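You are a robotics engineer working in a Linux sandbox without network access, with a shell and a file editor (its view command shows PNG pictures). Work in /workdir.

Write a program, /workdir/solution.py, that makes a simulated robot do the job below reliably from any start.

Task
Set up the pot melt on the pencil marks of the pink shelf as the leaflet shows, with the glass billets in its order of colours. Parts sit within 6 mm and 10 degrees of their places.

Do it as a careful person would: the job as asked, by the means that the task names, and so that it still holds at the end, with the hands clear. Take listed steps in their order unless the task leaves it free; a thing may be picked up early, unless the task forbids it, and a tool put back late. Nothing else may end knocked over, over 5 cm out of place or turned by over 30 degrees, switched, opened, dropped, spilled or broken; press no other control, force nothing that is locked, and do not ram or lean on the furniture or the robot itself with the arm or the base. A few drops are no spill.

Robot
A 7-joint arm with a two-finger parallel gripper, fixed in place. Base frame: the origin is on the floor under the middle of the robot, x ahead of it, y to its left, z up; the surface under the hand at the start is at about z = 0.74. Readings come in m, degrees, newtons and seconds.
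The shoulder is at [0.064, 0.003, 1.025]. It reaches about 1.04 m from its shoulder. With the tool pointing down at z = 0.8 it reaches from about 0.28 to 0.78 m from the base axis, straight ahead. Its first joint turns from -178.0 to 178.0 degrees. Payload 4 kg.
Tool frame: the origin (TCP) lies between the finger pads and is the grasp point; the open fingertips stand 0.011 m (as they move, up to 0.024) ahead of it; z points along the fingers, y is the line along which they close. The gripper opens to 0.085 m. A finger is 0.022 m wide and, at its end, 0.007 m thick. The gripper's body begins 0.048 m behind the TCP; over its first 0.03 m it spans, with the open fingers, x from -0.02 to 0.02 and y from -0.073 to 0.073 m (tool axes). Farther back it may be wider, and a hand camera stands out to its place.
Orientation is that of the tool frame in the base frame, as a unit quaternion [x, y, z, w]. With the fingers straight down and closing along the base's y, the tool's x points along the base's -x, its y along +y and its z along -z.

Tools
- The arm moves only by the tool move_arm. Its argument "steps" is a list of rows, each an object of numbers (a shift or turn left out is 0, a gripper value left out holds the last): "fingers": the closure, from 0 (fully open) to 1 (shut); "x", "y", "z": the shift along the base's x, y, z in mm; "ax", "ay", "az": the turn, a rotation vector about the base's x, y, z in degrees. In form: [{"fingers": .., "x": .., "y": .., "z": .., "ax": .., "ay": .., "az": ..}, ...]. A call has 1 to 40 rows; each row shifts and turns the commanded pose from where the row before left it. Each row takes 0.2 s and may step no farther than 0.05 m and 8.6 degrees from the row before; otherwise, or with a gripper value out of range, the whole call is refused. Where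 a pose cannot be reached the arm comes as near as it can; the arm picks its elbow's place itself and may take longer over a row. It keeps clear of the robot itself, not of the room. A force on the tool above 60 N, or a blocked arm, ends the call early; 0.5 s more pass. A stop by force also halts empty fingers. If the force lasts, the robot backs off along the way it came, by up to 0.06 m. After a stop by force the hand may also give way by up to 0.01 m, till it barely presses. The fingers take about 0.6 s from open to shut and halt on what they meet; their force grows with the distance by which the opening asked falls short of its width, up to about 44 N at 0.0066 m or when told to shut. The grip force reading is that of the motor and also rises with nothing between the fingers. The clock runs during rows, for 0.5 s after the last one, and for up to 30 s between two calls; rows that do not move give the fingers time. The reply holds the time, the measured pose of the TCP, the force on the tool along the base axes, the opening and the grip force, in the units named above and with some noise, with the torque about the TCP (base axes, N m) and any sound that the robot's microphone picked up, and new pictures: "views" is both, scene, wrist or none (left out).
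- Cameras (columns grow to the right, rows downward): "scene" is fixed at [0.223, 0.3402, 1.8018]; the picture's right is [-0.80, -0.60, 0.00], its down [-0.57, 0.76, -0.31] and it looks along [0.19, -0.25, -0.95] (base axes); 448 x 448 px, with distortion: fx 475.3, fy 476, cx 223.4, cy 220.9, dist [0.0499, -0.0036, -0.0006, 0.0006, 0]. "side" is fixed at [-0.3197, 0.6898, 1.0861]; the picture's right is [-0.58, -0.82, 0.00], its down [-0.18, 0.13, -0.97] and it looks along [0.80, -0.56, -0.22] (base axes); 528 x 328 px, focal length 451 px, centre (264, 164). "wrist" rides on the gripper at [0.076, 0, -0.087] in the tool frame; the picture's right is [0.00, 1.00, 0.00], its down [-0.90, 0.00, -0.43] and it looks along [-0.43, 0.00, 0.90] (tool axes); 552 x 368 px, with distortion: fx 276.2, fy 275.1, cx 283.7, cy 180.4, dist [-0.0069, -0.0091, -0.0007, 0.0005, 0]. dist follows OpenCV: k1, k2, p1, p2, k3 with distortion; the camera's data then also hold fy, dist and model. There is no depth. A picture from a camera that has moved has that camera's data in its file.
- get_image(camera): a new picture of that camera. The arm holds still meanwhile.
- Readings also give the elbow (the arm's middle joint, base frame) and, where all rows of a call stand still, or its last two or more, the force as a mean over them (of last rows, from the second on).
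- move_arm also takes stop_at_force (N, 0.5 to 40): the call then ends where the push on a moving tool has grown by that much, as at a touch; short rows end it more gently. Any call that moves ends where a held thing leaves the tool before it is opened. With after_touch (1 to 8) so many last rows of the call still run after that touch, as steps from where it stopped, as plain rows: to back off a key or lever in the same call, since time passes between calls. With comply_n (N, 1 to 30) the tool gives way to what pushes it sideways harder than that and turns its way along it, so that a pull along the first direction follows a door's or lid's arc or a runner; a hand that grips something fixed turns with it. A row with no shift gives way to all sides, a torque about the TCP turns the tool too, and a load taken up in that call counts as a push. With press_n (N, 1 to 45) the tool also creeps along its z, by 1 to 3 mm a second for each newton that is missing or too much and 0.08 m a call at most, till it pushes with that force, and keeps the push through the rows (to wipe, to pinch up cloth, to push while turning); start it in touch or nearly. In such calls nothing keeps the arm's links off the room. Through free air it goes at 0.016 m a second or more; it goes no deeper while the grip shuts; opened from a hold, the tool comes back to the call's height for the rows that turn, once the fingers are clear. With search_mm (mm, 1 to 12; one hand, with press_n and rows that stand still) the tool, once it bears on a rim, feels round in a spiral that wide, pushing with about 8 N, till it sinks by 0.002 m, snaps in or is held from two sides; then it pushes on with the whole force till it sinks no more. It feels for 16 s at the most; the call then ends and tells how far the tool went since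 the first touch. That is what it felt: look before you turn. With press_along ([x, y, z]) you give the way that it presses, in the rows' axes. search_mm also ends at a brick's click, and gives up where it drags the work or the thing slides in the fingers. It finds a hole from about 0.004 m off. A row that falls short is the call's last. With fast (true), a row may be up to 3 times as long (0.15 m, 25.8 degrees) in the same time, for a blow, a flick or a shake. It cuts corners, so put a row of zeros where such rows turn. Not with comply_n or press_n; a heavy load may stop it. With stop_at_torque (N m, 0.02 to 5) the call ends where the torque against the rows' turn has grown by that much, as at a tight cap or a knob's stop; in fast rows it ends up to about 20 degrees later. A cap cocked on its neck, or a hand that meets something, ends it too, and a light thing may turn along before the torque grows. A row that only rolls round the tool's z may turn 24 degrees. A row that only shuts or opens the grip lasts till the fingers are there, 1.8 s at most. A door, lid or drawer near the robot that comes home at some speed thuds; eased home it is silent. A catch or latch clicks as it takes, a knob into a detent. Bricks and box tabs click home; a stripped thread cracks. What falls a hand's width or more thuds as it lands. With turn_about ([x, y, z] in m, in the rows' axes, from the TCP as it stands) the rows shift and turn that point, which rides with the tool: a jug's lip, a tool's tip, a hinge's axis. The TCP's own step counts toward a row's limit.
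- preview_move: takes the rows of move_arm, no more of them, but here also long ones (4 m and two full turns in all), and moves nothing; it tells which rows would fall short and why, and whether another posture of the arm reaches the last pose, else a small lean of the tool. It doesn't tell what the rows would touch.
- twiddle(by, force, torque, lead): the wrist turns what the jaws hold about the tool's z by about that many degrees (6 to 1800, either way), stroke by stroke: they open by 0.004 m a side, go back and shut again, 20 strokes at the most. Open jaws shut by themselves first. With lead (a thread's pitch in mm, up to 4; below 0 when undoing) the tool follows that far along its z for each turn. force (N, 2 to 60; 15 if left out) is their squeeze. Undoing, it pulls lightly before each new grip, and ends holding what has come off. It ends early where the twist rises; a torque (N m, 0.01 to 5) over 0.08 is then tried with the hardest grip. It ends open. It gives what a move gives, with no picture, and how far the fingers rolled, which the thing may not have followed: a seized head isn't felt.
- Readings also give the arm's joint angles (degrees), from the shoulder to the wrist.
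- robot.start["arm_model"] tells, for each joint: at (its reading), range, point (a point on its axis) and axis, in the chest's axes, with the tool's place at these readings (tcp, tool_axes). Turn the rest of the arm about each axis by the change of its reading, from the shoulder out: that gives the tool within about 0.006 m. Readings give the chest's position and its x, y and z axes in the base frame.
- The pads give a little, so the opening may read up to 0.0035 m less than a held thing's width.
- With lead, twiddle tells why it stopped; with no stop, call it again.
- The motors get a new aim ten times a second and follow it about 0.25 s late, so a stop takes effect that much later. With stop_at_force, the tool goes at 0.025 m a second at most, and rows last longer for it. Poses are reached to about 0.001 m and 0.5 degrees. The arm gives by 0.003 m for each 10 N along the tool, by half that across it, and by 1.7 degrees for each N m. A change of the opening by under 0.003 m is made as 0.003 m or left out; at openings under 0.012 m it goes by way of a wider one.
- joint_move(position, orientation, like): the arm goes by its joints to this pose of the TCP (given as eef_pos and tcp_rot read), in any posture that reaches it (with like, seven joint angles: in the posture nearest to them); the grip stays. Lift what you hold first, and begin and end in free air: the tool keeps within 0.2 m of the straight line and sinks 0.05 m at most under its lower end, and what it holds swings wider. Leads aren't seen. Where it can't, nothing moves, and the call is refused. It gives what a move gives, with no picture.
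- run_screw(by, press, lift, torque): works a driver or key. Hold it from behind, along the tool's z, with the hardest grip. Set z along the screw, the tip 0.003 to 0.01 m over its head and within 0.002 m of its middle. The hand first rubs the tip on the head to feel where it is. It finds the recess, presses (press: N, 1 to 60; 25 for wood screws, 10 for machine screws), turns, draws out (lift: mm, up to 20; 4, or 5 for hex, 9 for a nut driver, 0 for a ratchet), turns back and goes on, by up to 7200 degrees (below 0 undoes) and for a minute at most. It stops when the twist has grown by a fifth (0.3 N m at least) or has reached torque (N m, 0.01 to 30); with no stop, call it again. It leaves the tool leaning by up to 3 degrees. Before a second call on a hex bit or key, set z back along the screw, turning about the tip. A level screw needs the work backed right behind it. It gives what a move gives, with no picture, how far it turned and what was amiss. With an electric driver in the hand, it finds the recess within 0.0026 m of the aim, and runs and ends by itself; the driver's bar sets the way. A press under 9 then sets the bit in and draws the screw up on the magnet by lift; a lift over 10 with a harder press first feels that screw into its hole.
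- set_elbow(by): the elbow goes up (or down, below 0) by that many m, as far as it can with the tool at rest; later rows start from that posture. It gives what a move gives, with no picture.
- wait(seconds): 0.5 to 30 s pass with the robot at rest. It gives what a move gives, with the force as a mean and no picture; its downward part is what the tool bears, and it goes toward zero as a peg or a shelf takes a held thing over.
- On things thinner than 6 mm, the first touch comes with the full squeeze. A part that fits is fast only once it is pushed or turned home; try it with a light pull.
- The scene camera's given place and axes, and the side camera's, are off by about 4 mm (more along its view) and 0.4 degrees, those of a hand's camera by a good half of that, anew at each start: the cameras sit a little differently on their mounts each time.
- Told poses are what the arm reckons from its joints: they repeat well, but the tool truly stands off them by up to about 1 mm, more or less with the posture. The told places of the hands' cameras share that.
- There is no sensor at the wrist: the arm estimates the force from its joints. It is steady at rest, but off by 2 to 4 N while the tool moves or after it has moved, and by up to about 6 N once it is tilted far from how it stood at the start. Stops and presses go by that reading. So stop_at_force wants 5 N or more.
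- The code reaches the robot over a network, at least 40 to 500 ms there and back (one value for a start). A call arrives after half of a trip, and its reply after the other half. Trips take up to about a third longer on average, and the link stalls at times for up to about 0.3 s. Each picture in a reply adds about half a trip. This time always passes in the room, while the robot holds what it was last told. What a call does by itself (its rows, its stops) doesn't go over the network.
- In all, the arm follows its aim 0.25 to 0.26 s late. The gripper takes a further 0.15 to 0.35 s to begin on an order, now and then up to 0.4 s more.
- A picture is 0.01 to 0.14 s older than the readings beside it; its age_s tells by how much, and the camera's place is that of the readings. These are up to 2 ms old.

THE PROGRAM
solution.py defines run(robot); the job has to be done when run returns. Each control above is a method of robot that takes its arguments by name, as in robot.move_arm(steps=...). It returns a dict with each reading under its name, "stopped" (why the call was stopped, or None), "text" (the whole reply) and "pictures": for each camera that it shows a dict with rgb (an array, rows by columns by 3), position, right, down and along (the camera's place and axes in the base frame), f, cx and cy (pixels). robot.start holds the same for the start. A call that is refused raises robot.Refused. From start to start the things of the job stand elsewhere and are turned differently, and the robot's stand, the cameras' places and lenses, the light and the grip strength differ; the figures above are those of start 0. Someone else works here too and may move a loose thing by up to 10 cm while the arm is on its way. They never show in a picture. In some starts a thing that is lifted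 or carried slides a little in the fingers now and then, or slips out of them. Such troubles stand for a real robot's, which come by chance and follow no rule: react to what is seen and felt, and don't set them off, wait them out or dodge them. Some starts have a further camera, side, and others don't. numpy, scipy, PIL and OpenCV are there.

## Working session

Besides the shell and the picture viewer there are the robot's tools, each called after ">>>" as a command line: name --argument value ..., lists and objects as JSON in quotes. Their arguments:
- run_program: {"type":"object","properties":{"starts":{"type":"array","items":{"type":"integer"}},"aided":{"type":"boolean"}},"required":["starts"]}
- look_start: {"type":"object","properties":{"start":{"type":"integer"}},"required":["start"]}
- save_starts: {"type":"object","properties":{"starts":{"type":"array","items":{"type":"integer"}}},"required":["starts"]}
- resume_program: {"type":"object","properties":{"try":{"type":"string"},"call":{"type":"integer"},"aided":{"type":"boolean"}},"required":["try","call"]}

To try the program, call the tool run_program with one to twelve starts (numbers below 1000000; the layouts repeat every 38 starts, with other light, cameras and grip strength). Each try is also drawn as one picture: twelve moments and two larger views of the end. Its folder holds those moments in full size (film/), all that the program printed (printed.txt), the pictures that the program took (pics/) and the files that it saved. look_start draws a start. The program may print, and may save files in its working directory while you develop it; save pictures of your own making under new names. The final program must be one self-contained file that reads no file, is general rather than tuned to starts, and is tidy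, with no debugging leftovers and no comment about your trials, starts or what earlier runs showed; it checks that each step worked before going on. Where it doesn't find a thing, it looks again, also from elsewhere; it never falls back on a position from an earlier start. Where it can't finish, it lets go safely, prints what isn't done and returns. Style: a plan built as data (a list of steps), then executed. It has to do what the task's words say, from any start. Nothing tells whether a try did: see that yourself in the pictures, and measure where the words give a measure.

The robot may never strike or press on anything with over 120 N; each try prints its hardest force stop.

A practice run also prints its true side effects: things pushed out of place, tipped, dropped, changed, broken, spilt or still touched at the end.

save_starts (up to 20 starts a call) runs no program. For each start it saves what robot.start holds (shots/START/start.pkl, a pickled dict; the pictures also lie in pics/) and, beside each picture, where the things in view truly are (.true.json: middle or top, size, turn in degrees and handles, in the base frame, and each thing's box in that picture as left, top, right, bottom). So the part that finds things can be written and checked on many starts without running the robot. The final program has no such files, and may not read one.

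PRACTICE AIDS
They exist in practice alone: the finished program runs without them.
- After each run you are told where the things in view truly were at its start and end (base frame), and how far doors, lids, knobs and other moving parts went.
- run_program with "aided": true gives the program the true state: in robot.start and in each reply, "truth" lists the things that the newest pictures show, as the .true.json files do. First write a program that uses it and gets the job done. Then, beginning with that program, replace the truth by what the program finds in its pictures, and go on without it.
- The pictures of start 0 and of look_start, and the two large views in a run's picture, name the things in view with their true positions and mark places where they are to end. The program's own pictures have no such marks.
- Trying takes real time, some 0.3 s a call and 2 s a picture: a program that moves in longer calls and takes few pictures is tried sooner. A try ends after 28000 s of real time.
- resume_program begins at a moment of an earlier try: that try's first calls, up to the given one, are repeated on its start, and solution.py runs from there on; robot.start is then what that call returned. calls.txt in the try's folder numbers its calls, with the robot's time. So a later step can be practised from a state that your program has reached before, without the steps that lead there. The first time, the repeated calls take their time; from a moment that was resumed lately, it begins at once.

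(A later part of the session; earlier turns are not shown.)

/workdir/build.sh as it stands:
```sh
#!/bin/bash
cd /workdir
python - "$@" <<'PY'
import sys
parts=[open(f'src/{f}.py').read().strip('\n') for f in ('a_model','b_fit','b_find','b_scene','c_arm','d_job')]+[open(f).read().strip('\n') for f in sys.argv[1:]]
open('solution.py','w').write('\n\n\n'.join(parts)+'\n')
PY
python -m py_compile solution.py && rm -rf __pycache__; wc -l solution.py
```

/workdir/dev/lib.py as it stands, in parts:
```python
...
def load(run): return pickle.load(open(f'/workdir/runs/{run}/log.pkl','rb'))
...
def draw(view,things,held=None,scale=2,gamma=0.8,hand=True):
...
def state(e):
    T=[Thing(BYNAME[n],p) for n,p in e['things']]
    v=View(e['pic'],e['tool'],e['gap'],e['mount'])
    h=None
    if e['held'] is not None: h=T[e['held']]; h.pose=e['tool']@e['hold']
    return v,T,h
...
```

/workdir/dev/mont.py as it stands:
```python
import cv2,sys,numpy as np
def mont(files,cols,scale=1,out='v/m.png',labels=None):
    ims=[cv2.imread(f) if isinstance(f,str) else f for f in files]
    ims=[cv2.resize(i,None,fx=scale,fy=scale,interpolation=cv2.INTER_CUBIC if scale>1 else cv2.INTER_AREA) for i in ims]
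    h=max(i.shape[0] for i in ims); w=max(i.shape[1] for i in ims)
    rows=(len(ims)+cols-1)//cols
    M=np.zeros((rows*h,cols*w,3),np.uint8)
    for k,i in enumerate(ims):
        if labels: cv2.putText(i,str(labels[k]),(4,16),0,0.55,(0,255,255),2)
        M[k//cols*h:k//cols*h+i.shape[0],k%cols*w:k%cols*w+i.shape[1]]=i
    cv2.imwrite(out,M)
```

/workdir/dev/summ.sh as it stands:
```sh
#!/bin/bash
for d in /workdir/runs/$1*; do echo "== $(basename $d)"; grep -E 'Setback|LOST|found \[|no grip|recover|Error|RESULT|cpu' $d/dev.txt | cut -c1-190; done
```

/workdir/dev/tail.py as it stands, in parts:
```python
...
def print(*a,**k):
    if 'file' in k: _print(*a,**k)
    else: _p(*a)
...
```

View /workdir/runs/021_start167/film.png

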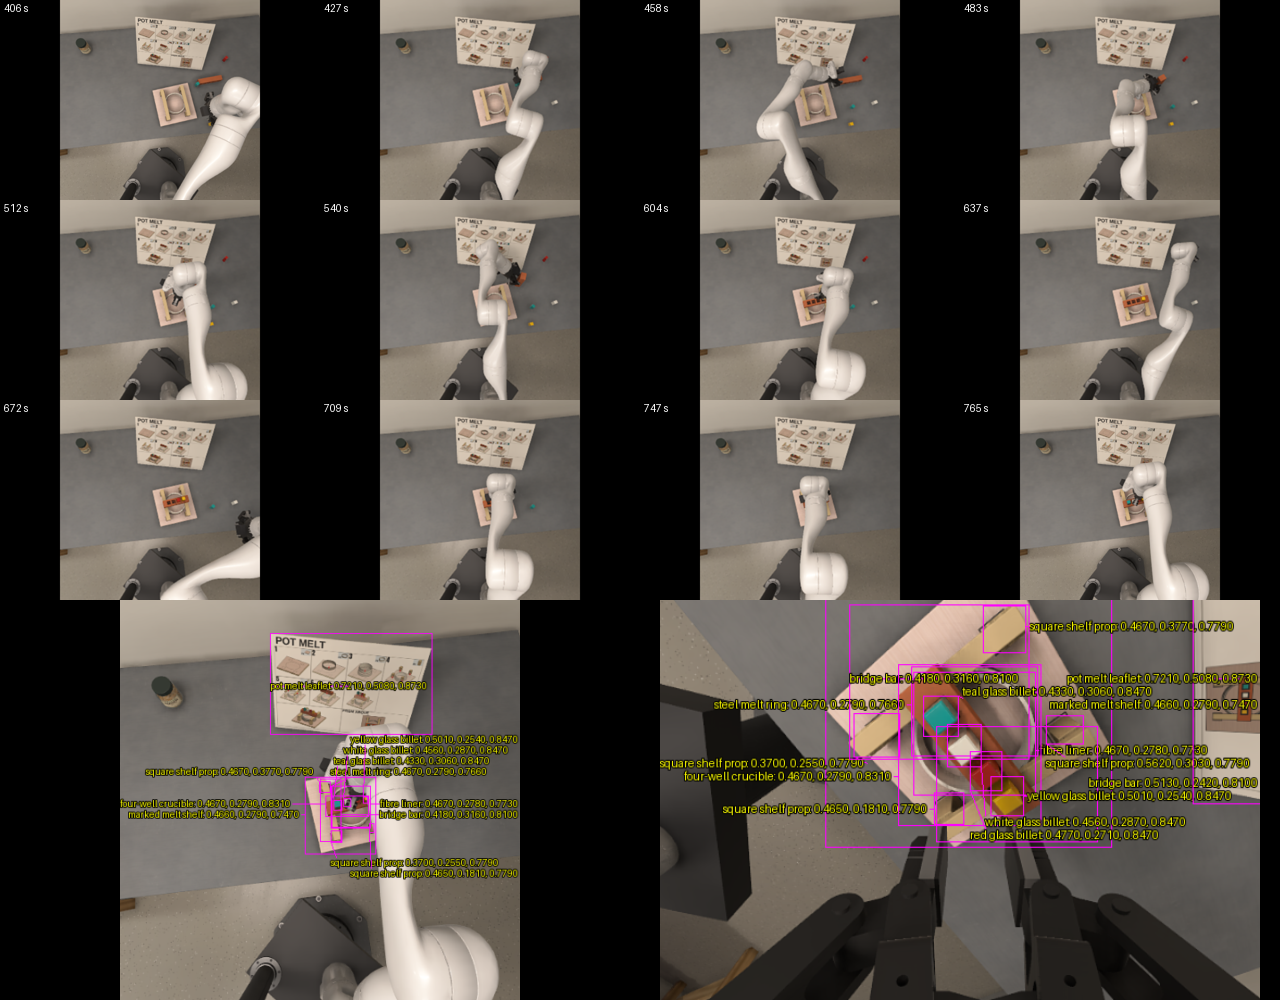

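>>> resume_program --try "016_start164" --call 97 --aided true

```text
start 164: the program ran to its end; ended at 578 s after 240 calls; force stops 0; side effects: none; picture: runs/022_start164/film.png
truly, at the start (base frame, m): marked melt shelf middle [0.411, 0.324, 0.747], turned -46.0 degrees; steel melt ring middle [0.144, 0.434, 0.752], turned -22.0 degrees; fibre liner middle [0.464, 0.058, 0.759], turned -58.0 degrees; square shelf prop middle [0.2, 0.3, 0.765], turned 29.0 degrees; square shelf prop middle [0.189, 0.616, 0.765], turned -139.0 degrees; square shelf prop middle [0.628, 0.067, 0.765], turned 147.0 degrees; square shelf prop middle [0.648, 0.273, 0.765], turned -61.0 degrees; bridge bar middle [0.154, 0.705, 0.746], turned -37.0 degrees; bridge bar middle [0.279, 0.542, 0.746], turned 6.0 degrees; four-well crucible middle [0.659, 0.148, 0.755], turned 152.0 degrees; teal glass billet middle [0.593, 0.241, 0.764], turned 173.0 degrees; white glass billet middle [0.504, 0.217, 0.764], turned -130.0 degrees; red glass billet middle [0.602, -0.06, 0.764], turned -21.0 degrees; yellow glass billet middle [0.751, 0.292, 0.764], turned 89.0 degrees; pot melt leaflet middle [0.625, 0.553, 0.873], turned -39.0 degrees
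truly, at the end (base frame, m): marked melt shelf middle [0.411, 0.324, 0.747], turned -46.0 degrees; steel melt ring middle [0.41, 0.324, 0.766], turned 92.0 degrees; fibre liner middle [0.409, 0.324, 0.773], turned -144.0 degrees; square shelf prop middle [0.312, 0.313, 0.779], turned 134.0 degrees; square shelf prop middle [0.425, 0.422, 0.779], turned 135.0 degrees; square shelf prop middle [0.509, 0.337, 0.779], turned -135.0 degrees; square shelf prop middle [0.398, 0.226, 0.779], turned -135.0 degrees; bridge bar middle [0.453, 0.281, 0.81], turned -46.0 degrees; bridge bar middle [0.369, 0.367, 0.81], turned -45.0 degrees; four-well crucible middle [0.411, 0.324, 0.831], turned 134.0 degrees; teal glass billet middle [0.383, 0.353, 0.847], turned -136.0 degrees; white glass billet middle [0.402, 0.334, 0.847], turned -136.0 degrees; red glass billet middle [0.423, 0.313, 0.847], turned -46.0 degrees; yellow glass billet middle [0.441, 0.293, 0.847], turned 44.0 degrees; pot melt leaflet middle [0.625, 0.553, 0.873], turned -39.0 degrees
RESULT undone []
```

```bash
cd /workdir; cut -c1-200 runs/022_start164/dev.txt | head -40; dev/summ.sh 022; cd dev; python judge.py 02
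```

```text
[208] inspect pic 0
[216]   found [('prop', 'err [-0.1, -0.7, 0.5] tilt 90')] missing [] pic 1
[216] pick prop cost 5.2 gap 0.043 lean [-21.0, 22.0, 123.0] pic 2
[232]    gripped 0.0249 err [-0.1, 0.1, 0.5] tilt 90
[236]    inhand [0.2, 0.2, 0.1] [0.1, 0.0, 0.1] err [0.7, -1.1, 0.1] tilt 180 pic 4
[244]    down [-0.0, 0.6, 0.1] [-0.7, 3.2, 2.7] stop
[247]    result [2.2, -0.5, 0.0] 2.9 err [3.2, -1.8, 0.0] tilt 180
[247] pick prop cost 0.0 gap 0.043 lean [0.0, 0.0, 98.0] pic 6
[263]    gripped 0.0253 err [0.0, -0.3, 0.0] tilt 0
[267]    inhand [-0.4, 0.2, -0.8] [-0.2, -0.7, -0.1] err [0.4, 0.1, 1.0] tilt 0 pic 8
[278]    down [0.6, -0.1, 1.1] [-1.4, 0.3, 0.1] stop
[281]    result [0.8, 0.1, -0.0] 1.7 err [-0.1, 0.2, -0.0] tilt 0
[281] pick prop cost 0.0 gap 0.043 lean [0.0, 0.0, 53.0] pic 10
[297]    gripped 0.0253 err [-0.3, 0.1, 0.0] tilt 0
[301]    inhand [-0.4, 0.0, 0.8] [-0.2, -0.6, 0.1] err [-0.9, -1.2, -0.4] tilt 0 pic 12
[311]    down [0.3, 0.5, -0.5] [-0.9, 0.7, 0.6] stop
[314]    result [0.7, 0.8, 0.0] 0.3 err [-0.0, -0.2, 0.0] tilt 0
[314] pick prop cost 0.0 gap 0.043 lean [0.0, 0.0, -37.0] pic 14
[330]    gripped 0.0249 err [-1.1, -0.1, 0.0] tilt 0
[333]    inhand [-0.2, 0.4, 1.0] [0.0, -0.5, 0.2] err [-0.5, -1.1, -0.8] tilt 0 pic 16
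[344]    down [0.2, 0.1, -0.9] [-0.5, 1.4, 2.4] stop
[347]    result [0.4, 0.7, -0.0] 1.0 err [-0.3, -0.9, -0.0] tilt 0
[347] pick bridge bar cost 0.0 gap 0.038 lean [0.0, 0.0, 28.0] pic 18
[361]    gripped 0.02 err [1.0, 0.2, 0.0] tilt 0
[364]    inhand [-0.0, 0.2, 1.8] [0.0, -0.5, -0.3] err [0.3, -0.9, -1.0] tilt 0 pic 20
[375]    down [0.1, 0.1, -0.4] [-2.1, 1.6, 1.4] stop
[378]    result [-0.0, -0.1, -0.0] 0.4 err [-0.4, -0.8, -0.0] tilt 0
[378] pick bridge bar cost 0.4 gap 0.038 lean [4.0, -2.0, -30.0] pic 22
[391]    gripped 0.02 err [0.5, -0.3, 0.0] tilt 0
[395]    inhand [-0.0, 0.1, 1.9] [-0.0, -0.2, 0.1] err [-0.2, -0.2, -2.0] tilt 0 pic 24
[404]    down [0.6, 0.5, -2.1] [-0.8, 0.3, 1.6] stop
[407]    result [-0.0, -0.1, -0.0] 0.3 err [-0.3, -0.4, -0.0] tilt 0
[407] pick crucible cost 0.0 gap 0.056 lean [0.0, 0.0, -42.0] pic 26
[422]    gripped 0.0381 err [-0.8, -0.6, 0.0] tilt 0
[425]    inhand [0.1, -0.0, 0.3] [0.1, 0.1, 0.1] err [-0.1, 0.3, 0.4] tilt 0 pic 28
[433]    down [-0.2, 0.0, -0.1] [-1.4, 1.4, -0.1] stop
[436]    result [0.2, -0.0, -0.0] 0.1 err [-0.1, -0.5, -0.0] tilt 0
[436] pick yellow billet cost 0.8 gap 0.036 lean [9.0, -4.0, -22.0] pic 30
[452]    gripped 0.018 err [-0.0, -0.6, 0.0] tilt 0
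[455]    inhand [-0.3, 0.1, 0.2] [-0.2, -0.6, 0.0] err [-0.8, 0.0, -0.1] tilt 0 pic 32
== 022_start164
[216]   found [('prop', 'err [-0.1, -0.7, 0.5] tilt 90')] missing [] pic 1
[578] RESULT undone []
[578] cpu 9 pics 48
art164 n=14 worst 423.8 mm (red glass billet) 52 deg (bridge bar)
art167 n=15 worst 2.1 mm (yellow glass billet) 1 deg (white glass billet)
art164 n=15 worst 2.5 mm (red glass billet) 1 deg (square shelf prop)
```

```bash
cd /workdir; cp -r src /tmp/src_bak22; ./build.sh dev/tail.py
```

```text
1586 solution.py
```

>>> run_program --starts '[169,170,171,172,173,174,175,176,177,178,179,180]' --aided true

```text
start 169: the program ran to its end; ended at 719 s after 385 calls; force stops 0; side effects: none; picture: runs/023_start169/film.png
truly, at the start (base frame, m): marked melt shelf middle [0.437, 0.307, 0.747], turned 132.0 degrees; steel melt ring middle [0.286, 0.476, 0.752], turned -64.0 degrees; fibre liner middle [0.528, 0.097, 0.759], turned -35.0 degrees; square shelf prop middle [0.163, 0.535, 0.765], turned -47.0 degrees; square shelf prop middle [0.406, 0.73, 0.765], turned -169.0 degrees; square shelf prop middle [0.781, 0.296, 0.765], turned -32.0 degrees; square shelf prop middle [0.745, 0.227, 0.765], turned 115.0 degrees; bridge bar middle [0.364, 0.576, 0.746], turned 44.0 degrees; bridge bar middle [0.414, 0.646, 0.746], turned -131.0 degrees; four-well crucible middle [0.686, 0.358, 0.755], turned -62.0 degrees; teal glass billet middle [0.599, 0.215, 0.764], turned -66.0 degrees; white glass billet middle [0.642, 0.191, 0.764], turned 71.0 degrees; red glass billet middle [0.628, 0.046, 0.764], turned -98.0 degrees; yellow glass billet middle [0.563, 0.413, 0.764], turned 33.0 degrees
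truly, at the end (base frame, m): marked melt shelf middle [0.437, 0.307, 0.747], turned 132.0 degrees; steel melt ring middle [0.438, 0.308, 0.766], turned -112.0 degrees; fibre liner middle [0.438, 0.307, 0.773], turned 55.0 degrees; square shelf prop middle [0.338, 0.301, 0.779], turned -139.0 degrees; square shelf prop middle [0.457, 0.403, 0.779], turned -138.0 degrees; square shelf prop middle [0.536, 0.314, 0.779], turned -139.0 degrees; square shelf prop middle [0.42, 0.211, 0.779], turned -47.0 degrees; bridge bar middle [0.398, 0.353, 0.81], turned -48.0 degrees; bridge bar middle [0.477, 0.263, 0.81], turned 132.0 degrees; four-well crucible middle [0.437, 0.309, 0.831], turned -49.0 degrees; teal glass billet middle [0.41, 0.34, 0.847], turned -139.0 degrees; white glass billet middle [0.429, 0.319, 0.847], turned -138.0 degrees; red glass billet middle [0.447, 0.298, 0.847], turned -49.0 degrees; yellow glass billet middle [0.464, 0.277, 0.847], turned -48.0 degrees; pot melt leaflet middle [0.708, 0.612, 0.873], turned -41.0 degrees
RESULT undone []

start 170: the program ran to its end; ended at 489 s after 297 calls; force stops 0; side effects: none; picture: runs/023_start170/film.png
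truly, at the start (base frame, m): marked melt shelf middle [0.461, 0.006, 0.747], turned -87.0 degrees; steel melt ring middle [0.339, 0.231, 0.752], turned -168.0 degrees; fibre liner middle [0.348, -0.257, 0.759], turned -112.0 degrees; square shelf prop middle [0.291, 0.053, 0.765], turned -13.0 degrees; square shelf prop middle [0.317, 0.419, 0.765], turned -122.0 degrees; square shelf prop middle [0.495, -0.424, 0.765], turned 88.0 degrees; square shelf prop middle [0.49, -0.368, 0.765], turned 52.0 degrees; bridge bar middle [0.509, 0.259, 0.746], turned -7.0 degrees; bridge bar middle [0.654, 0.268, 0.746], turned -53.0 degrees; four-well crucible middle [0.607, -0.316, 0.755], turned 86.0 degrees; teal glass billet middle [0.627, -0.003, 0.764], turned -124.0 degrees; white glass billet middle [0.642, -0.124, 0.764], turned 152.0 degrees; red glass billet middle [0.552, -0.229, 0.764], turned -84.0 degrees; yellow glass billet middle [0.385, -0.434, 0.764], turned -159.0 degrees
truly, at the end (base frame, m): marked melt shelf middle [0.461, 0.006, 0.747], turned -87.0 degrees; steel melt ring middle [0.461, 0.006, 0.766], turned 106.0 degrees; fibre liner middle [0.461, 0.007, 0.773], turned -8.0 degrees; square shelf prop middle [0.381, 0.061, 0.779], turned 3.0 degrees; square shelf prop middle [0.537, 0.072, 0.779], turned 93.0 degrees; square shelf prop middle [0.543, -0.049, 0.779], turned 94.0 degrees; square shelf prop middle [0.388, -0.057, 0.779], turned 94.0 degrees; bridge bar middle [0.457, 0.066, 0.81], turned -86.0 degrees; bridge bar middle [0.465, -0.054, 0.81], turned -87.0 degrees; four-well crucible middle [0.462, 0.006, 0.831], turned 93.0 degrees; teal glass billet middle [0.459, 0.048, 0.847], turned -177.0 degrees; white glass billet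 middle [0.46, 0.02, 0.847], turned -177.0 degrees; red glass billet middle [0.462, -0.008, 0.847], turned -87.0 degrees; yellow glass billet middle [0.464, -0.035, 0.847], turned -88.0 degrees; pot melt leaflet middle [0.775, -0.036, 0.873], turned -91.0 degrees
RESULT undone []

start 171: the program ran to its end; ended at 413 s after 207 calls; force stops 0; side effects: none; picture: runs/023_start171/film.png
truly, at the start (base frame, m): marked melt shelf middle [0.377, 0.403, 0.747], turned -46.0 degrees; steel melt ring middle [0.124, 0.51, 0.752], turned -51.0 degrees; fibre liner middle [0.46, 0.2, 0.759], turned -39.0 degrees; square shelf prop middle [0.348, 0.62, 0.765], turned -156.0 degrees; square shelf prop middle [-0.025, 0.59, 0.765], turned 68.0 degrees; square shelf prop middle [0.608, 0.033, 0.765], turned -163.0 degrees; square shelf prop middle [0.792, 0.298, 0.765], turned 34.0 degrees; bridge bar middle [0.217, 0.619, 0.746], turned 58.0 degrees; bridge bar middle [0.245, 0.705, 0.746], turned 45.0 degrees; four-well crucible middle [0.599, 0.282, 0.755], turned -20.0 degrees; teal glass billet middle [0.574, 0.437, 0.764], turned -126.0 degrees; white glass billet middle [0.487, 0.504, 0.764], turned -109.0 degrees; red glass billet middle [0.52, 0.116, 0.764], turned 53.0 degrees; yellow glass billet middle [0.685, 0.359, 0.764], turned 81.0 degrees
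truly, at the end (base frame, m): marked melt shelf middle [0.377, 0.403, 0.747], turned -46.0 degrees; steel melt ring middle [0.379, 0.402, 0.766], turned -96.0 degrees; fibre liner middle [0.38, 0.402, 0.787], turned 68.0 degrees; square shelf prop middle [0.348, 0.62, 0.765], turned -156.0 degrees; square shelf prop middle [-0.025, 0.59, 0.765], turned 68.0 degrees; square shelf prop middle [0.608, 0.033, 0.765], turned -163.0 degrees; square shelf prop middle [0.792, 0.298, 0.765], turned 34.0 degrees; bridge bar middle [0.217, 0.619, 0.746], turned 58.0 degrees; bridge bar middle [0.245, 0.705, 0.746], turned 45.0 degrees; four-well crucible middle [0.599, 0.282, 0.755], turned -20.0 degrees; teal glass billet middle [0.574, 0.437, 0.764], turned -126.0 degrees; white glass billet middle [0.487, 0.504, 0.764], turned -109.0 degrees; red glass billet middle [0.52, 0.116, 0.764], turned 53.0 degrees; yellow glass billet middle [0.685, 0.359, 0.764], turned 81.0 degrees
RESULT undone ['liner in the ring', 'prop on square 1', 'prop on square 2', 'prop on square 3', 'prop on square 4', 'bar 1 on its props', 'bar 2 on its props', 'crucible across the bars', 'yellow billet in its well', 'red billet in its well', 'white billet in its well', 'teal billet in its well']

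start 172: the program ran to its end; ended at 479 s after 312 calls; force stops 0; side effects: none; picture: runs/023_start172/film.png
truly, at the start (base frame, m): marked melt shelf middle [0.524, 0.147, 0.747], turned -78.0 degrees; steel melt ring middle [0.409, 0.393, 0.752], turned 4.0 degrees; fibre liner middle [0.42, -0.074, 0.759], turned 97.0 degrees; square shelf prop middle [0.421, 0.504, 0.765], turned 78.0 degrees; square shelf prop middle [0.653, 0.537, 0.765], turned 159.0 degrees; square shelf prop middle [0.644, -0.223, 0.765], turned 81.0 degrees; square shelf prop middle [0.381, -0.31, 0.765], turned 8.0 degrees; bridge bar middle [0.578, 0.415, 0.746], turned -1.0 degrees; bridge bar middle [0.634, 0.406, 0.746], turned 5.0 degrees; four-well crucible middle [0.629, -0.052, 0.755], turned 11.0 degrees; teal glass billet middle [0.508, -0.23, 0.764], turned -112.0 degrees; white glass billet middle [0.353, -0.247, 0.764], turned -71.0 degrees; red glass billet middle [0.779, -0.131, 0.764], turned 57.0 degrees; yellow glass billet middle [0.396, -0.193, 0.764], turned 174.0 degrees
truly, at the end (base frame, m): marked melt shelf middle [0.524, 0.147, 0.747], turned -78.0 degrees; steel melt ring middle [0.525, 0.147, 0.766], turned -75.0 degrees; fibre liner middle [0.525, 0.148, 0.773], turned 91.0 degrees; square shelf prop middle [0.436, 0.191, 0.779], turned 102.0 degrees; square shelf prop middle [0.588, 0.222, 0.779], turned -169.0 degrees; square shelf prop middle [0.461, 0.074, 0.779], turned -168.0 degrees; square shelf prop middle [0.613, 0.104, 0.779], turned 102.0 degrees; bridge bar middle [0.512, 0.207, 0.81], turned -78.0 degrees; bridge bar middle [0.536, 0.089, 0.81], turned -78.0 degrees; four-well crucible middle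 [0.523, 0.146, 0.831], turned 101.0 degrees; teal glass billet middle [0.515, 0.188, 0.847], turned 102.0 degrees; white glass billet middle [0.522, 0.161, 0.847], turned -169.0 degrees; red glass billet middle [0.526, 0.134, 0.847], turned -168.0 degrees; yellow glass billet middle [0.532, 0.106, 0.847], turned -168.0 degrees; pot melt leaflet middle [0.825, 0.164, 0.873], turned -90.0 degrees
RESULT undone []

start 173: the program ran to its end; ended at 500 s after 304 calls; force stops 0; side effects: none; picture: runs/023_start173/film.png
truly, at the start (base frame, m): marked melt shelf middle [0.388, 0.414, 0.747], turned -42.0 degrees; steel melt ring middle [0.182, 0.527, 0.752], turned -114.0 degrees; fibre liner middle [0.527, 0.151, 0.759], turned -37.0 degrees; square shelf prop middle [0.052, 0.65, 0.765], turned -29.0 degrees; square shelf prop middle [-0.011, 0.632, 0.765], turned -64.0 degrees; square shelf prop middle [0.728, 0.087, 0.765], turned -63.0 degrees; square shelf prop middle [0.618, 0.013, 0.765], turned 44.0 degrees; bridge bar middle [0.219, 0.808, 0.746], turned -44.0 degrees; bridge bar middle [0.351, 0.793, 0.746], turned 168.0 degrees; four-well crucible middle [0.742, 0.197, 0.755], turned -76.0 degrees; teal glass billet middle [0.443, 0.082, 0.764], turned -145.0 degrees; white glass billet middle [0.33, 0.566, 0.764], turned 46.0 degrees; red glass billet middle [0.54, 0.354, 0.764], turned -34.0 degrees; yellow glass billet middle [0.596, 0.353, 0.764], turned -150.0 degrees; pot melt leaflet middle [0.608, 0.593, 0.873], turned -44.0 degrees
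truly, at the end (base frame, m): marked melt shelf middle [0.388, 0.414, 0.747], turned -42.0 degrees; steel melt ring middle [0.388, 0.415, 0.766], turned -157.0 degrees; fibre liner middle [0.389, 0.415, 0.773], turned 50.0 degrees; square shelf prop middle [0.292, 0.397, 0.779], turned -132.0 degrees; square shelf prop middle [0.398, 0.514, 0.779], turned -132.0 degrees; square shelf prop middle [0.486, 0.432, 0.779], turned 48.0 degrees; square shelf prop middle [0.381, 0.318, 0.779], turned 137.0 degrees; bridge bar middle [0.432, 0.374, 0.81], turned 137.0 degrees; bridge bar middle [0.344, 0.455, 0.81], turned 138.0 degrees; four-well crucible middle [0.389, 0.415, 0.831], turned -42.0 degrees; teal glass billet middle [0.359, 0.442, 0.847], turned -132.0 degrees; white glass billet middle [0.379, 0.423, 0.847], turned 47.0 degrees; red glass billet middle [0.4, 0.406, 0.847], turned -43.0 degrees; yellow glass billet middle [0.42, 0.386, 0.847], turned 137.0 degrees; pot melt leaflet middle [0.608, 0.593, 0.873], turned -44.0 degrees
solution.py:707: RuntimeWarning: Mean of empty slice.
  scores = np.array([1 - sum(np.nan_to_num(miss, nan=0.3).mean(axis=1)
  ret = um.true_divide(
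RESULT undone []

start 174: the program ran to its end; ended at 569 s after 309 calls; force stops 0; side effects: none; picture: runs/023_start174/film.png
truly, at the start (base frame, m): marked melt shelf middle [0.456, -0.008, 0.747], turned -85.0 degrees; steel melt ring middle [0.351, 0.261, 0.752], turned -132.0 degrees; fibre liner middle [0.347, -0.234, 0.759], turned -114.0 degrees; square shelf prop middle [0.637, 0.205, 0.765], turned 95.0 degrees; square shelf prop middle [0.597, 0.266, 0.765], turned -176.0 degrees; square shelf prop middle [0.628, -0.427, 0.765], turned -37.0 degrees; square shelf prop middle [0.535, -0.294, 0.765], turned -24.0 degrees; bridge bar middle [0.508, 0.225, 0.746], turned 178.0 degrees; bridge bar middle [0.612, 0.424, 0.746], turned 99.0 degrees; four-well crucible middle [0.662, -0.287, 0.755], turned 115.0 degrees; teal glass billet middle [0.469, -0.272, 0.764], turned 103.0 degrees; white glass billet middle [0.606, 0.156, 0.764], turned 83.0 degrees; red glass billet middle [0.338, -0.348, 0.764], turned 25.0 degrees; yellow glass billet middle [0.491, -0.368, 0.764], turned -158.0 degrees
truly, at the end (base frame, m): marked melt shelf middle [0.456, -0.008, 0.747], turned -85.0 degrees; steel melt ring middle [0.455, -0.009, 0.766], turned 143.0 degrees; fibre liner middle [0.455, -0.009, 0.773], turned -132.0 degrees; square shelf prop middle [0.373, 0.044, 0.779], turned 5.0 degrees; square shelf prop middle [0.528, 0.059, 0.779], turned 96.0 degrees; square shelf prop middle [0.54, -0.06, 0.779], turned 6.0 degrees; square shelf prop middle [0.385, -0.075, 0.779], turned 95.0 degrees; bridge bar middle [0.45, 0.051, 0.81], turned 96.0 degrees; bridge bar middle [0.461, -0.069, 0.81], turned 96.0 degrees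; four-well crucible middle [0.457, -0.009, 0.831], turned 96.0 degrees; teal glass billet middle [0.453, 0.032, 0.847], turned 96.0 degrees; white glass billet middle [0.455, 0.004, 0.847], turned 96.0 degrees; red glass billet middle [0.458, -0.024, 0.847], turned 6.0 degrees; yellow glass billet middle [0.462, -0.051, 0.847], turned -84.0 degrees; pot melt leaflet middle [0.781, 0.068, 0.873], turned -93.0 degrees
RESULT undone []

start 175: the program ran to its end; ended at 522 s after 291 calls; force stops 0; side effects: none; picture: runs/023_start175/film.png
truly, at the start (base frame, m): marked melt shelf middle [0.443, -0.007, 0.747], turned -88.0 degrees; steel melt ring middle [0.483, 0.232, 0.752], turned -72.0 degrees; fibre liner middle [0.35, -0.217, 0.759], turned -89.0 degrees; square shelf prop middle [0.566, 0.382, 0.765], turned 87.0 degrees; square shelf prop middle [0.491, 0.375, 0.765], turned 120.0 degrees; square shelf prop middle [0.61, -0.275, 0.765], turned -118.0 degrees; square shelf prop middle [0.541, -0.239, 0.765], turned 103.0 degrees; bridge bar middle [0.635, -0.043, 0.746], turned -179.0 degrees; bridge bar middle [0.314, 0.241, 0.746], turned -13.0 degrees; four-well crucible middle [0.758, -0.305, 0.755], turned 57.0 degrees; teal glass billet middle [0.605, -0.198, 0.764], turned 87.0 degrees; white glass billet middle [0.484, -0.275, 0.764], turned -42.0 degrees; red glass billet middle [0.503, -0.353, 0.764], turned -22.0 degrees; yellow glass billet middle [0.402, -0.313, 0.764], turned -29.0 degrees
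truly, at the end (base frame, m): marked melt shelf middle [0.443, -0.007, 0.747], turned -88.0 degrees; steel melt ring middle [0.443, -0.007, 0.766], turned -160.0 degrees; fibre liner middle [0.443, -0.007, 0.773], turned -108.0 degrees; square shelf prop middle [0.524, -0.064, 0.779], turned 3.0 degrees; square shelf prop middle [0.52, 0.057, 0.779], turned 2.0 degrees; square shelf prop middle [0.369, -0.07, 0.779], turned -88.0 degrees; square shelf prop middle [0.365, 0.05, 0.779], turned -178.0 degrees; bridge bar middle [0.441, 0.053, 0.81], turned -88.0 degrees; bridge bar middle [0.446, -0.066, 0.81], turned -88.0 degrees; four-well crucible middle [0.442, -0.006, 0.831], turned 92.0 degrees; teal glass billet middle [0.44, 0.037, 0.847], turned 2.0 degrees; white glass billet middle [0.442, 0.009, 0.847], turned -88.0 degrees; red glass billet middle [0.443, -0.02, 0.847], turned -87.0 degrees; yellow glass billet middle [0.444, -0.047, 0.847], turned 2.0 degrees; pot melt leaflet middle [0.796, 0.01, 0.873], turned -95.0 degrees
RESULT undone []

start 176: the program ran to its end; ended at 660 s after 387 calls; force stops 0; side effects: none; picture: runs/023_start176/film.png
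truly, at the start (base frame, m): marked melt shelf middle [0.478, 0.366, 0.747], turned 43.0 degrees; steel melt ring middle [0.172, 0.52, 0.752], turned 127.0 degrees; fibre liner middle [0.522, 0.106, 0.759], turned 125.0 degrees; square shelf prop middle [0.244, 0.765, 0.765], turned 11.0 degrees; square shelf prop middle [0.253, 0.372, 0.765], turned -146.0 degrees; square shelf prop middle [0.63, 0.299, 0.765], turned -4.0 degrees; square shelf prop middle [0.766, 0.099, 0.765], turned 131.0 degrees; bridge bar middle [0.312, 0.542, 0.746], turned 50.0 degrees; bridge bar middle [0.379, 0.605, 0.746], turned 53.0 degrees; four-well crucible middle [0.652, 0.209, 0.755], turned 46.0 degrees; teal glass billet middle [0.736, 0.318, 0.764], turned 25.0 degrees; white glass billet middle [0.736, 0.196, 0.764], turned 127.0 degrees; red glass billet middle [0.614, 0.049, 0.764], turned -78.0 degrees; yellow glass billet middle [0.647, 0.122, 0.764], turned -131.0 degrees
truly, at the end (base frame, m): marked melt shelf middle [0.478, 0.366, 0.747], turned 43.0 degrees; steel melt ring middle [0.479, 0.367, 0.766], turned 170.0 degrees; fibre liner middle [0.478, 0.367, 0.773], turned 97.0 degrees; square shelf prop middle [0.47, 0.465, 0.779], turned 43.0 degrees; square shelf prop middle [0.383, 0.382, 0.779], turned 43.0 degrees; square shelf prop middle [0.488, 0.267, 0.779], turned -48.0 degrees; square shelf prop middle [0.576, 0.35, 0.779], turned 132.0 degrees; bridge bar middle [0.524, 0.406, 0.81], turned -138.0 degrees; bridge bar middle [0.435, 0.326, 0.81], turned -138.0 degrees; four-well crucible middle [0.48, 0.368, 0.831], turned 43.0 degrees; teal glass billet middle [0.449, 0.34, 0.847], turned 42.0 degrees; white glass billet middle [0.469, 0.358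, 0.847], turned -137.0 degrees; red glass billet middle [0.491, 0.378, 0.847], turned 42.0 degrees; yellow glass billet middle [0.51, 0.397, 0.847], turned 42.0 degrees; pot melt leaflet middle [0.632, 0.631, 0.873], turned -33.0 degrees
RESULT undone []

start 177: the program ran to its end; ended at 547 s after 315 calls; force stops 0; side effects: none; picture: runs/023_start177/film.png
truly, at the start (base frame, m): marked melt shelf middle [0.37, -0.074, 0.747], turned -93.0 degrees; steel melt ring middle [0.356, 0.206, 0.752], turned -32.0 degrees; fibre liner middle [0.309, -0.279, 0.759], turned -90.0 degrees; square shelf prop middle [0.416, 0.337, 0.765], turned 44.0 degrees; square shelf prop middle [0.612, 0.257, 0.765], turned 67.0 degrees; square shelf prop middle [0.398, -0.443, 0.765], turned 99.0 degrees; square shelf prop middle [0.523, -0.261, 0.765], turned -35.0 degrees; bridge bar middle [0.558, 0.142, 0.746], turned -55.0 degrees; bridge bar middle [0.609, 0.356, 0.746], turned -95.0 degrees; four-well crucible middle [0.507, -0.528, 0.755], turned -176.0 degrees; teal glass billet middle [0.383, -0.398, 0.764], turned -96.0 degrees; white glass billet middle [0.487, -0.363, 0.764], turned -125.0 degrees; red glass billet middle [0.596, -0.368, 0.764], turned -3.0 degrees; yellow glass billet middle [0.606, 0.041, 0.764], turned -43.0 degrees; pot melt leaflet middle [0.776, -0.057, 0.873], turned -84.0 degrees
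truly, at the end (base frame, m): marked melt shelf middle [0.37, -0.074, 0.747], turned -93.0 degrees; steel melt ring middle [0.37, -0.075, 0.766], turned -54.0 degrees; fibre liner middle [0.37, -0.075, 0.773], turned -44.0 degrees; square shelf prop middle [0.446, -0.137, 0.779], turned -92.0 degrees; square shelf prop middle [0.453, -0.018, 0.779], turned 88.0 degrees; square shelf prop middle [0.291, -0.131, 0.779], turned 178.0 degrees; square shelf prop middle [0.296, -0.01, 0.779], turned -2.0 degrees; bridge bar middle [0.373, -0.015, 0.81], turned -93.0 degrees; bridge bar middle [0.367, -0.135, 0.81], turned -93.0 degrees; four-well crucible middle [0.371, -0.076, 0.831], turned 88.0 degrees; teal glass billet middle [0.373, -0.036, 0.847], turned -92.0 degrees; white glass billet middle [0.371, -0.062, 0.847], turned 178.0 degrees; red glass billet middle [0.37, -0.091, 0.847], turned -2.0 degrees; yellow glass billet middle [0.368, -0.118, 0.847], turned -2.0 degrees; pot melt leaflet middle [0.776, -0.057, 0.873], turned -84.0 degrees
RESULT undone []

start 178: the program ran to its end; ended at 519 s after 290 calls; force stops 0; side effects: none; picture: runs/023_start178/film.png
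truly, at the start (base frame, m): marked melt shelf middle [0.476, 0.004, 0.747], turned -87.0 degrees; steel melt ring middle [0.352, 0.226, 0.752], turned -5.0 degrees; fibre liner middle [0.408, -0.42, 0.759], turned -174.0 degrees; square shelf prop middle [0.294, 0.016, 0.765], turned 112.0 degrees; square shelf prop middle [0.463, 0.216, 0.765], turned 64.0 degrees; square shelf prop middle [0.451, -0.191, 0.765], turned 50.0 degrees; square shelf prop middle [0.668, -0.378, 0.765], turned -116.0 degrees; bridge bar middle [0.43, 0.442, 0.746], turned -52.0 degrees; bridge bar middle [0.561, 0.262, 0.746], turned 15.0 degrees; four-well crucible middle [0.629, -0.217, 0.755], turned -84.0 degrees; teal glass billet middle [0.311, -0.119, 0.764], turned 33.0 degrees; white glass billet middle [0.267, -0.075, 0.764], turned 31.0 degrees; red glass billet middle [0.555, -0.347, 0.764], turned -12.0 degrees; yellow glass billet middle [0.504, -0.363, 0.764], turned -78.0 degrees
truly, at the end (base frame, m): marked melt shelf middle [0.476, 0.004, 0.747], turned -87.0 degrees; steel melt ring middle [0.478, 0.005, 0.766], turned 69.0 degrees; fibre liner middle [0.478, 0.005, 0.773], turned -1.0 degrees; square shelf prop middle [0.395, 0.06, 0.779], turned -177.0 degrees; square shelf prop middle [0.552, 0.069, 0.779], turned 94.0 degrees; square shelf prop middle [0.404, -0.06, 0.779], turned 93.0 degrees; square shelf prop middle [0.558, -0.051, 0.779], turned -86.0 degrees; bridge bar middle [0.482, -0.056, 0.81], turned -86.0 degrees; bridge bar middle [0.473, 0.065, 0.81], turned -87.0 degrees; four-well crucible middle [0.478, 0.004, 0.831], turned -87.0 degrees; teal glass billet middle [0.475, 0.046, 0.847], turned 3.0 degrees; white glass billet middle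 [0.477, 0.018, 0.847], turned 3.0 degrees; red glass billet middle [0.479, -0.011, 0.847], turned -87.0 degrees; yellow glass billet middle [0.481, -0.037, 0.847], turned 3.0 degrees; pot melt leaflet middle [0.757, 0.088, 0.873], turned -89.0 degrees
RESULT undone []

start 179: the program ran to its end; ended at 518 s after 317 calls; force stops 0; side effects: none; picture: runs/023_start179/film.png
truly, at the start (base frame, m): marked melt shelf middle [0.416, 0.309, 0.747], turned 44.0 degrees; steel melt ring middle [0.115, 0.411, 0.752], turned -119.0 degrees; fibre liner middle [0.484, 0.094, 0.759], turned -39.0 degrees; square shelf prop middle [0.156, 0.592, 0.765], turned -5.0 degrees; square shelf prop middle [0.087, 0.609, 0.765], turned -99.0 degrees; square shelf prop middle [0.604, 0.247, 0.765], turned -87.0 degrees; square shelf prop middle [0.329, 0.138, 0.765], turned 28.0 degrees; bridge bar middle [0.27, 0.526, 0.746], turned 52.0 degrees; bridge bar middle [0.36, 0.711, 0.746], turned 167.0 degrees; four-well crucible middle [0.752, 0.22, 0.755], turned -165.0 degrees; teal glass billet middle [0.58, 0.046, 0.764], turned 87.0 degrees; white glass billet middle [0.289, 0.214, 0.764], turned -102.0 degrees; red glass billet middle [0.66, 0.037, 0.764], turned 84.0 degrees; yellow glass billet middle [0.559, -0.062, 0.764], turned 84.0 degrees
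truly, at the end (base frame, m): marked melt shelf middle [0.416, 0.309, 0.747], turned 44.0 degrees; steel melt ring middle [0.417, 0.309, 0.766], turned -74.0 degrees; fibre liner middle [0.417, 0.309, 0.773], turned 154.0 degrees; square shelf prop middle [0.318, 0.324, 0.779], turned 134.0 degrees; square shelf prop middle [0.405, 0.405, 0.779], turned 45.0 degrees; square shelf prop middle [0.514, 0.296, 0.779], turned 135.0 degrees; square shelf prop middle [0.43, 0.212, 0.779], turned 44.0 degrees; bridge bar middle [0.372, 0.267, 0.81], turned -136.0 degrees; bridge bar middle [0.459, 0.35, 0.81], turned 45.0 degrees; four-well crucible middle [0.417, 0.309, 0.831], turned -136.0 degrees; teal glass billet middle [0.387, 0.281, 0.847], turned 134.0 degrees; white glass billet middle [0.407, 0.299, 0.847], turned -45.0 degrees; red glass billet middle [0.426, 0.318, 0.847], turned 44.0 degrees; yellow glass billet middle [0.446, 0.339, 0.847], turned -45.0 degrees; pot melt leaflet middle [0.595, 0.523, 0.873], turned -44.0 degrees
RESULT undone []

start 180: the program ran to its end; ended at 471 s after 311 calls; force stops 0; side effects: none; picture: runs/023_start180/film.png
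truly, at the start (base frame, m): marked melt shelf middle [0.299, 0.379, 0.747], turned -136.0 degrees; steel melt ring middle [0.092, 0.51, 0.752], turned 100.0 degrees; fibre liner middle [0.499, 0.238, 0.759], turned 140.0 degrees; square shelf prop middle [0.012, 0.693, 0.765], turned -70.0 degrees; square shelf prop middle [-0.071, 0.553, 0.765], turned 102.0 degrees; square shelf prop middle [0.633, 0.255, 0.765], turned -26.0 degrees; square shelf prop middle [0.537, -0.034, 0.765], turned 75.0 degrees; bridge bar middle [0.161, 0.629, 0.746], turned -134.0 degrees; bridge bar middle [0.246, 0.665, 0.746], turned 52.0 degrees; four-well crucible middle [0.541, 0.052, 0.755], turned -46.0 degrees; teal glass billet middle [0.517, 0.378, 0.764], turned 24.0 degrees; white glass billet middle [0.602, 0.359, 0.764], turned -96.0 degrees; red glass billet middle [0.418, 0.042, 0.764], turned 152.0 degrees; yellow glass billet middle [0.644, 0.07, 0.764], turned -70.0 degrees
truly, at the end (base frame, m): marked melt shelf middle [0.299, 0.379, 0.747], turned -136.0 degrees; steel melt ring middle [0.3, 0.378, 0.766], turned -28.0 degrees; fibre liner middle [0.3, 0.379, 0.773], turned 163.0 degrees; square shelf prop middle [0.288, 0.477, 0.779], turned -46.0 degrees; square shelf prop middle [0.202, 0.394, 0.779], turned 134.0 degrees; square shelf prop middle [0.398, 0.363, 0.779], turned -46.0 degrees; square shelf prop middle [0.312, 0.282, 0.779], turned 44.0 degrees; bridge bar middle [0.256, 0.337, 0.81], turned -136.0 degrees; bridge bar middle [0.342, 0.419, 0.81], turned 44.0 degrees; four-well crucible middle [0.3, 0.379, 0.831], turned 44.0 degrees; teal glass billet middle [0.329, 0.408, 0.847], turned -46.0 degrees; white glass billet middle [0.308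, 0.389, 0.847], turned -136.0 degrees; red glass billet middle [0.29, 0.37, 0.847], turned -136.0 degrees; yellow glass billet middle [0.269, 0.35, 0.847], turned 134.0 degrees; pot melt leaflet middle [0.532, 0.641, 0.873], turned -48.0 degrees
RESULT undone []
```

```bash
cd /workdir; dev/summ.sh 023; cd dev; python judge.py 023
```

```text
== 023_start169
[166] Setback: the move was stopped: stopped in row 5: the held thing left the tool; the commanded pose is now the measured one
[166]    recover: gap 0.0 tool [163.0, 535.1, 851.5] origin [163.6, 534.8, 765.0]
[166]   LOST prop [163.2, 534.9, 830.1] pic 20 recover err [0.2, -0.1, 65.1] tilt 0
[194]   found [('prop', 'err [0.2, 0.8, 0.5] tilt 90')] missing [] pic 24
[215] Setback: the move was stopped: stopped in row 5: the held thing left the tool; the commanded pose is now the measured one
[215]    recover: gap 0.0 tool [238.3, 512.0, 850.0] origin [215.1, 552.2, 752.5]
[215]   LOST prop [247.9, 514.3, 835.0] pic 26 recover err [32.9, -37.7, 83.0] tilt 90
[233]   found [('prop', 'err [0.4, -0.2, 0.5] tilt 90')] missing [] pic 28
[284] Setback: the move was stopped: stopped in row 5: the held thing left the tool; the commanded pose is now the measured one
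[284]    recover: gap 0.0 tool [742.7, 225.5, 851.7] origin [743.9, 226.5, 765.0]
[284]   LOST prop [744.0, 226.1, 829.9] pic 34 recover err [-1.0, -0.9, 64.9] tilt 0
[310]   found [('prop', 'err [0.4, -0.2, 0.5] tilt 90')] missing [] pic 38
[718] RESULT undone []
[718] cpu 39 pics 85
== 023_start170
[489] RESULT undone []
[489] cpu 34 pics 64
== 023_start171
[114] Setback: the move was stopped: stopped in row 15: the held thing left the tool; the commanded pose is now the measured one
[114]    recover: gap 0.0 tool [335.6, 442.8, 865.8] origin [458.3, 199.4, 759.0]
[114]   LOST fibre liner [377.2, 400.8, 833.2] pic 15 recover err [-82.8, 200.8, 74.2] tilt 0
[185] Setback: no fibre liner is in sight
[260] Setback: no fibre liner is in sight
[336] Setback: no fibre liner is in sight
[411] Setback: no fibre liner is in sight
[413] RESULT undone ['liner in the ring', 'prop on square 1', 'prop on square 2', 'prop on square 3', 'prop on square 4', 'bar 1 on its props', 'bar 2 on its props', 'crucible across the bar
[413] cpu 41 pics 84
== 023_start172
[479] RESULT undone []
[479] cpu 31 pics 65
== 023_start173
[247]   LOST bridge bar [350.4, 793.8, 746.0] pic 35 track err [32.4, 57.8, 0.0] tilt 0
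[247] Setback: the bridge bar or a thing next to it is not where it was
[262]   found [('bridge bar', 'err [0.9, 1.1, 0.0] tilt 0')] missing [] pic 37
[500] RESULT undone []
[500] cpu 28 pics 68
== 023_start174
[569] RESULT undone []
[569] cpu 34 pics 65
== 023_start175
[521] RESULT undone []
[521] cpu 37 pics 66
== 023_start176
[262]   LOST bridge bar [311.5, 541.4, 746.0] pic 35 track err [-67.5, -63.6, 0.0] tilt 0
[262] Setback: the bridge bar or a thing next to it is not where it was
[279]   found [('bridge bar', 'err [-0.7, 0.4, 0.0] tilt 0')] missing [] pic 37
[322] Setback: the move was stopped: stopped in row 5: the held thing left the tool; the commanded pose is now the measured one
[322]    recover: gap 0.0 tool [214.5, 536.1, 831.3] origin [214.2, 536.6, 746.0]
[322]   LOST bridge bar [214.2, 536.4, 810.7] pic 43 recover err [0.2, -0.6, 64.7] tilt 0
[349]   found [('bridge bar', 'err [-0.3, 0.7, 0.0] tilt 0')] missing [] pic 47
[362] Setback: the move was stopped: stopped in row 5: the held thing left the tool; the commanded pose is now the measured one
[362]    recover: gap 0.0 tool [219.8, 543.7, 831.7] origin [220.1, 543.7, 746.0]
[362]   LOST bridge bar [220.1, 543.5, 810.7] pic 49 recover err [0.1, -0.5, 64.7] tilt 0
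[389]   found [('bridge bar', 'err [-1.1, -0.0, 0.0] tilt 90')] missing [] pic 53
[389]    no grip for bridge bar
[389]    no grip for bridge bar
[389]    no grip for bridge bar
[389]    no grip for bridge bar
[389]    no grip for bridge bar
[389]    no grip for bridge bar
[389]    no grip for bridge bar
[389]    no grip for bridge bar
[389]    no grip for bridge bar
[389]    no grip for bridge bar
[660] RESULT undone []
[660] cpu 51 pics 88
== 023_start177
[546] RESULT undone []
[546] cpu 34 pics 65
== 023_start178
[518] RESULT undone []
[518] cpu 33 pics 64
== 023_start179
[395]   LOST red billet [658.8, 35.3, 764.0] pic 52 track err [-1.2, -1.7, 0.0] tilt 0
[395] Setback: the red billet or a thing next to it is not where it was
[418]   found [('red billet', 'err [-0.4, 0.2, 0.0] tilt 0')] missing [] pic 56
[518] RESULT undone []
[518] cpu 36 pics 71
== 023_start180
[471] RESULT undone []
[471] cpu 30 pics 65
art169 n=15 worst 2.3 mm (square shelf prop) 1 deg (teal glass billet)
art170 n=15 worst 2.4 mm (square shelf prop) 1 deg (yellow glass billet)
art171 n=14 worst 367.1 mm (square shelf prop) 89 deg (bridge bar)
art172 n=15 worst 2.1 mm (square shelf prop) 1 deg (white glass billet)
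art173 n=15 worst 3.1 mm (square shelf prop) 1 deg (yellow glass billet)
art174 n=15 worst 2.6 mm (yellow glass billet) 1 deg (yellow glass billet)
art175 n=15 worst 2.5 mm (teal glass billet) 1 deg (square shelf prop)
art176 n=15 worst 3.7 mm (red glass billet) 1 deg (yellow glass billet)
art177 n=15 worst 4.0 mm (teal glass billet) 1 deg (yellow glass billet)
art178 n=15 worst 3.0 mm (yellow glass billet) 1 deg (square shelf prop)
art179 n=15 worst 3.1 mm (square shelf prop) 1 deg (yellow glass billet)
art180 n=15 worst 2.3 mm (square shelf prop) 0 deg (yellow glass billet)
```

```bash
cd /workdir/dev; head -24 ../runs/023_start171/dev.txt | cut -c1-180; cat > t63.py <<'EOF'
from lib import *
L=load('023_start171'); ims=[]
for k in range(16,22):
    e=L[k]; v,T,h=state(e); print(k,e['tag'],round(e['t']),[(t['centre'],t['tilt'],t['yaw']) for t in e['truth'] if 'liner' in t['name'] or 'ring' in t['name']])
    if k<20: ims.append(draw(v,T,scale=1))
cv2.imwrite('/workdir/v/a.png',cv2.resize(np.vstack([np.hstack(ims[:2]),np.hstack(ims[2:4])]),None,fx=1.4,fy=1.4,interpolation=cv2.INTER_CUBIC))
EOF
python t63.py
```

```text
[11]   found 1 missing ['leaflet', 'crucible', 'bridge bar', 'fibre liner'] pic 0
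[46] mount [3.3, 1.8, -8.1] [0.2, -0.1, 0.1] err [0.1, -0.6, 0.0] tilt 0
[46]   found 14 missing [] pic 8
[69] ['teal', 'white', 'red', 'yellow']
[69] pick steel ring cost 0.0 gap 0.021 lean [0.0, 0.0, 14.0] pic 10
[84]    gripped 0.0032 err [-0.7, -1.1, 0.5] tilt 0
[87]    inhand [-1.2, -0.2, 0.8] [-0.3, -0.1, -0.7] err [-1.1, 0.5, -0.4] tilt 1 pic 12
[97]    down [-0.1, -0.9, -0.4] [-1.9, -2.2, -1.7] stop
[99]    result [0.6, -0.8, 0.1] 0.6 err [-1.3, -0.4, 0.6] tilt 0
[99] pick fibre liner cost 0.0 gap 0.022 lean [0.0, 0.0, -87.0] pic 14
[110]    gripped 0.0043 err [-1.7, -0.6, 0.0] tilt 0
[114] Setback: the move was stopped: stopped in row 15: the held thing left the tool; the commanded pose is now the measured one
[114]    recover: gap 0.0 tool [335.6, 442.8, 865.8] origin [458.3, 199.4, 759.0]
[114]   LOST fibre liner [377.2, 400.8, 833.2] pic 15 recover err [-82.8, 200.8, 74.2] tilt 0
[120] inspect pic 16
[185] Setback: no fibre liner is in sight
[193] inspect pic 33
[260] Setback: no fibre liner is in sight
[268] inspect pic 50
[336] Setback: no fibre liner is in sight
[343] inspect pic 67
[411] Setback: no fibre liner is in sight
[413] RESULT undone ['liner in the ring', 'prop on square 1', 'prop on square 2', 'prop on square 3', 'prop on square 4', 'bar 1 on its props', 'bar 2 on its props', 'crucible acro
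[413] cpu 41 pics 84
16 views_from 123 [([0.379, 0.402, 0.766], 0, -96.0), ([0.38, 0.402, 0.787], 14, 68.0)]
17 views_from 127 [([0.379, 0.402, 0.766], 0, -96.0), ([0.38, 0.402, 0.787], 14, 68.0)]
18 views_from 132 [([0.379, 0.402, 0.766], 0, -96.0), ([0.38, 0.402, 0.787], 14, 68.0)]
19 views_from 136 [([0.379, 0.402, 0.766], 0, -96.0), ([0.38, 0.402, 0.787], 14, 68.0)]
20 views_from 139 [([0.379, 0.402, 0.766], 0, -96.0), ([0.38, 0.402, 0.787], 14, 68.0)]
21 views_from 142 [([0.379, 0.402, 0.766], 0, -96.0), ([0.38, 0.402, 0.787], 14, 68.0)]
```

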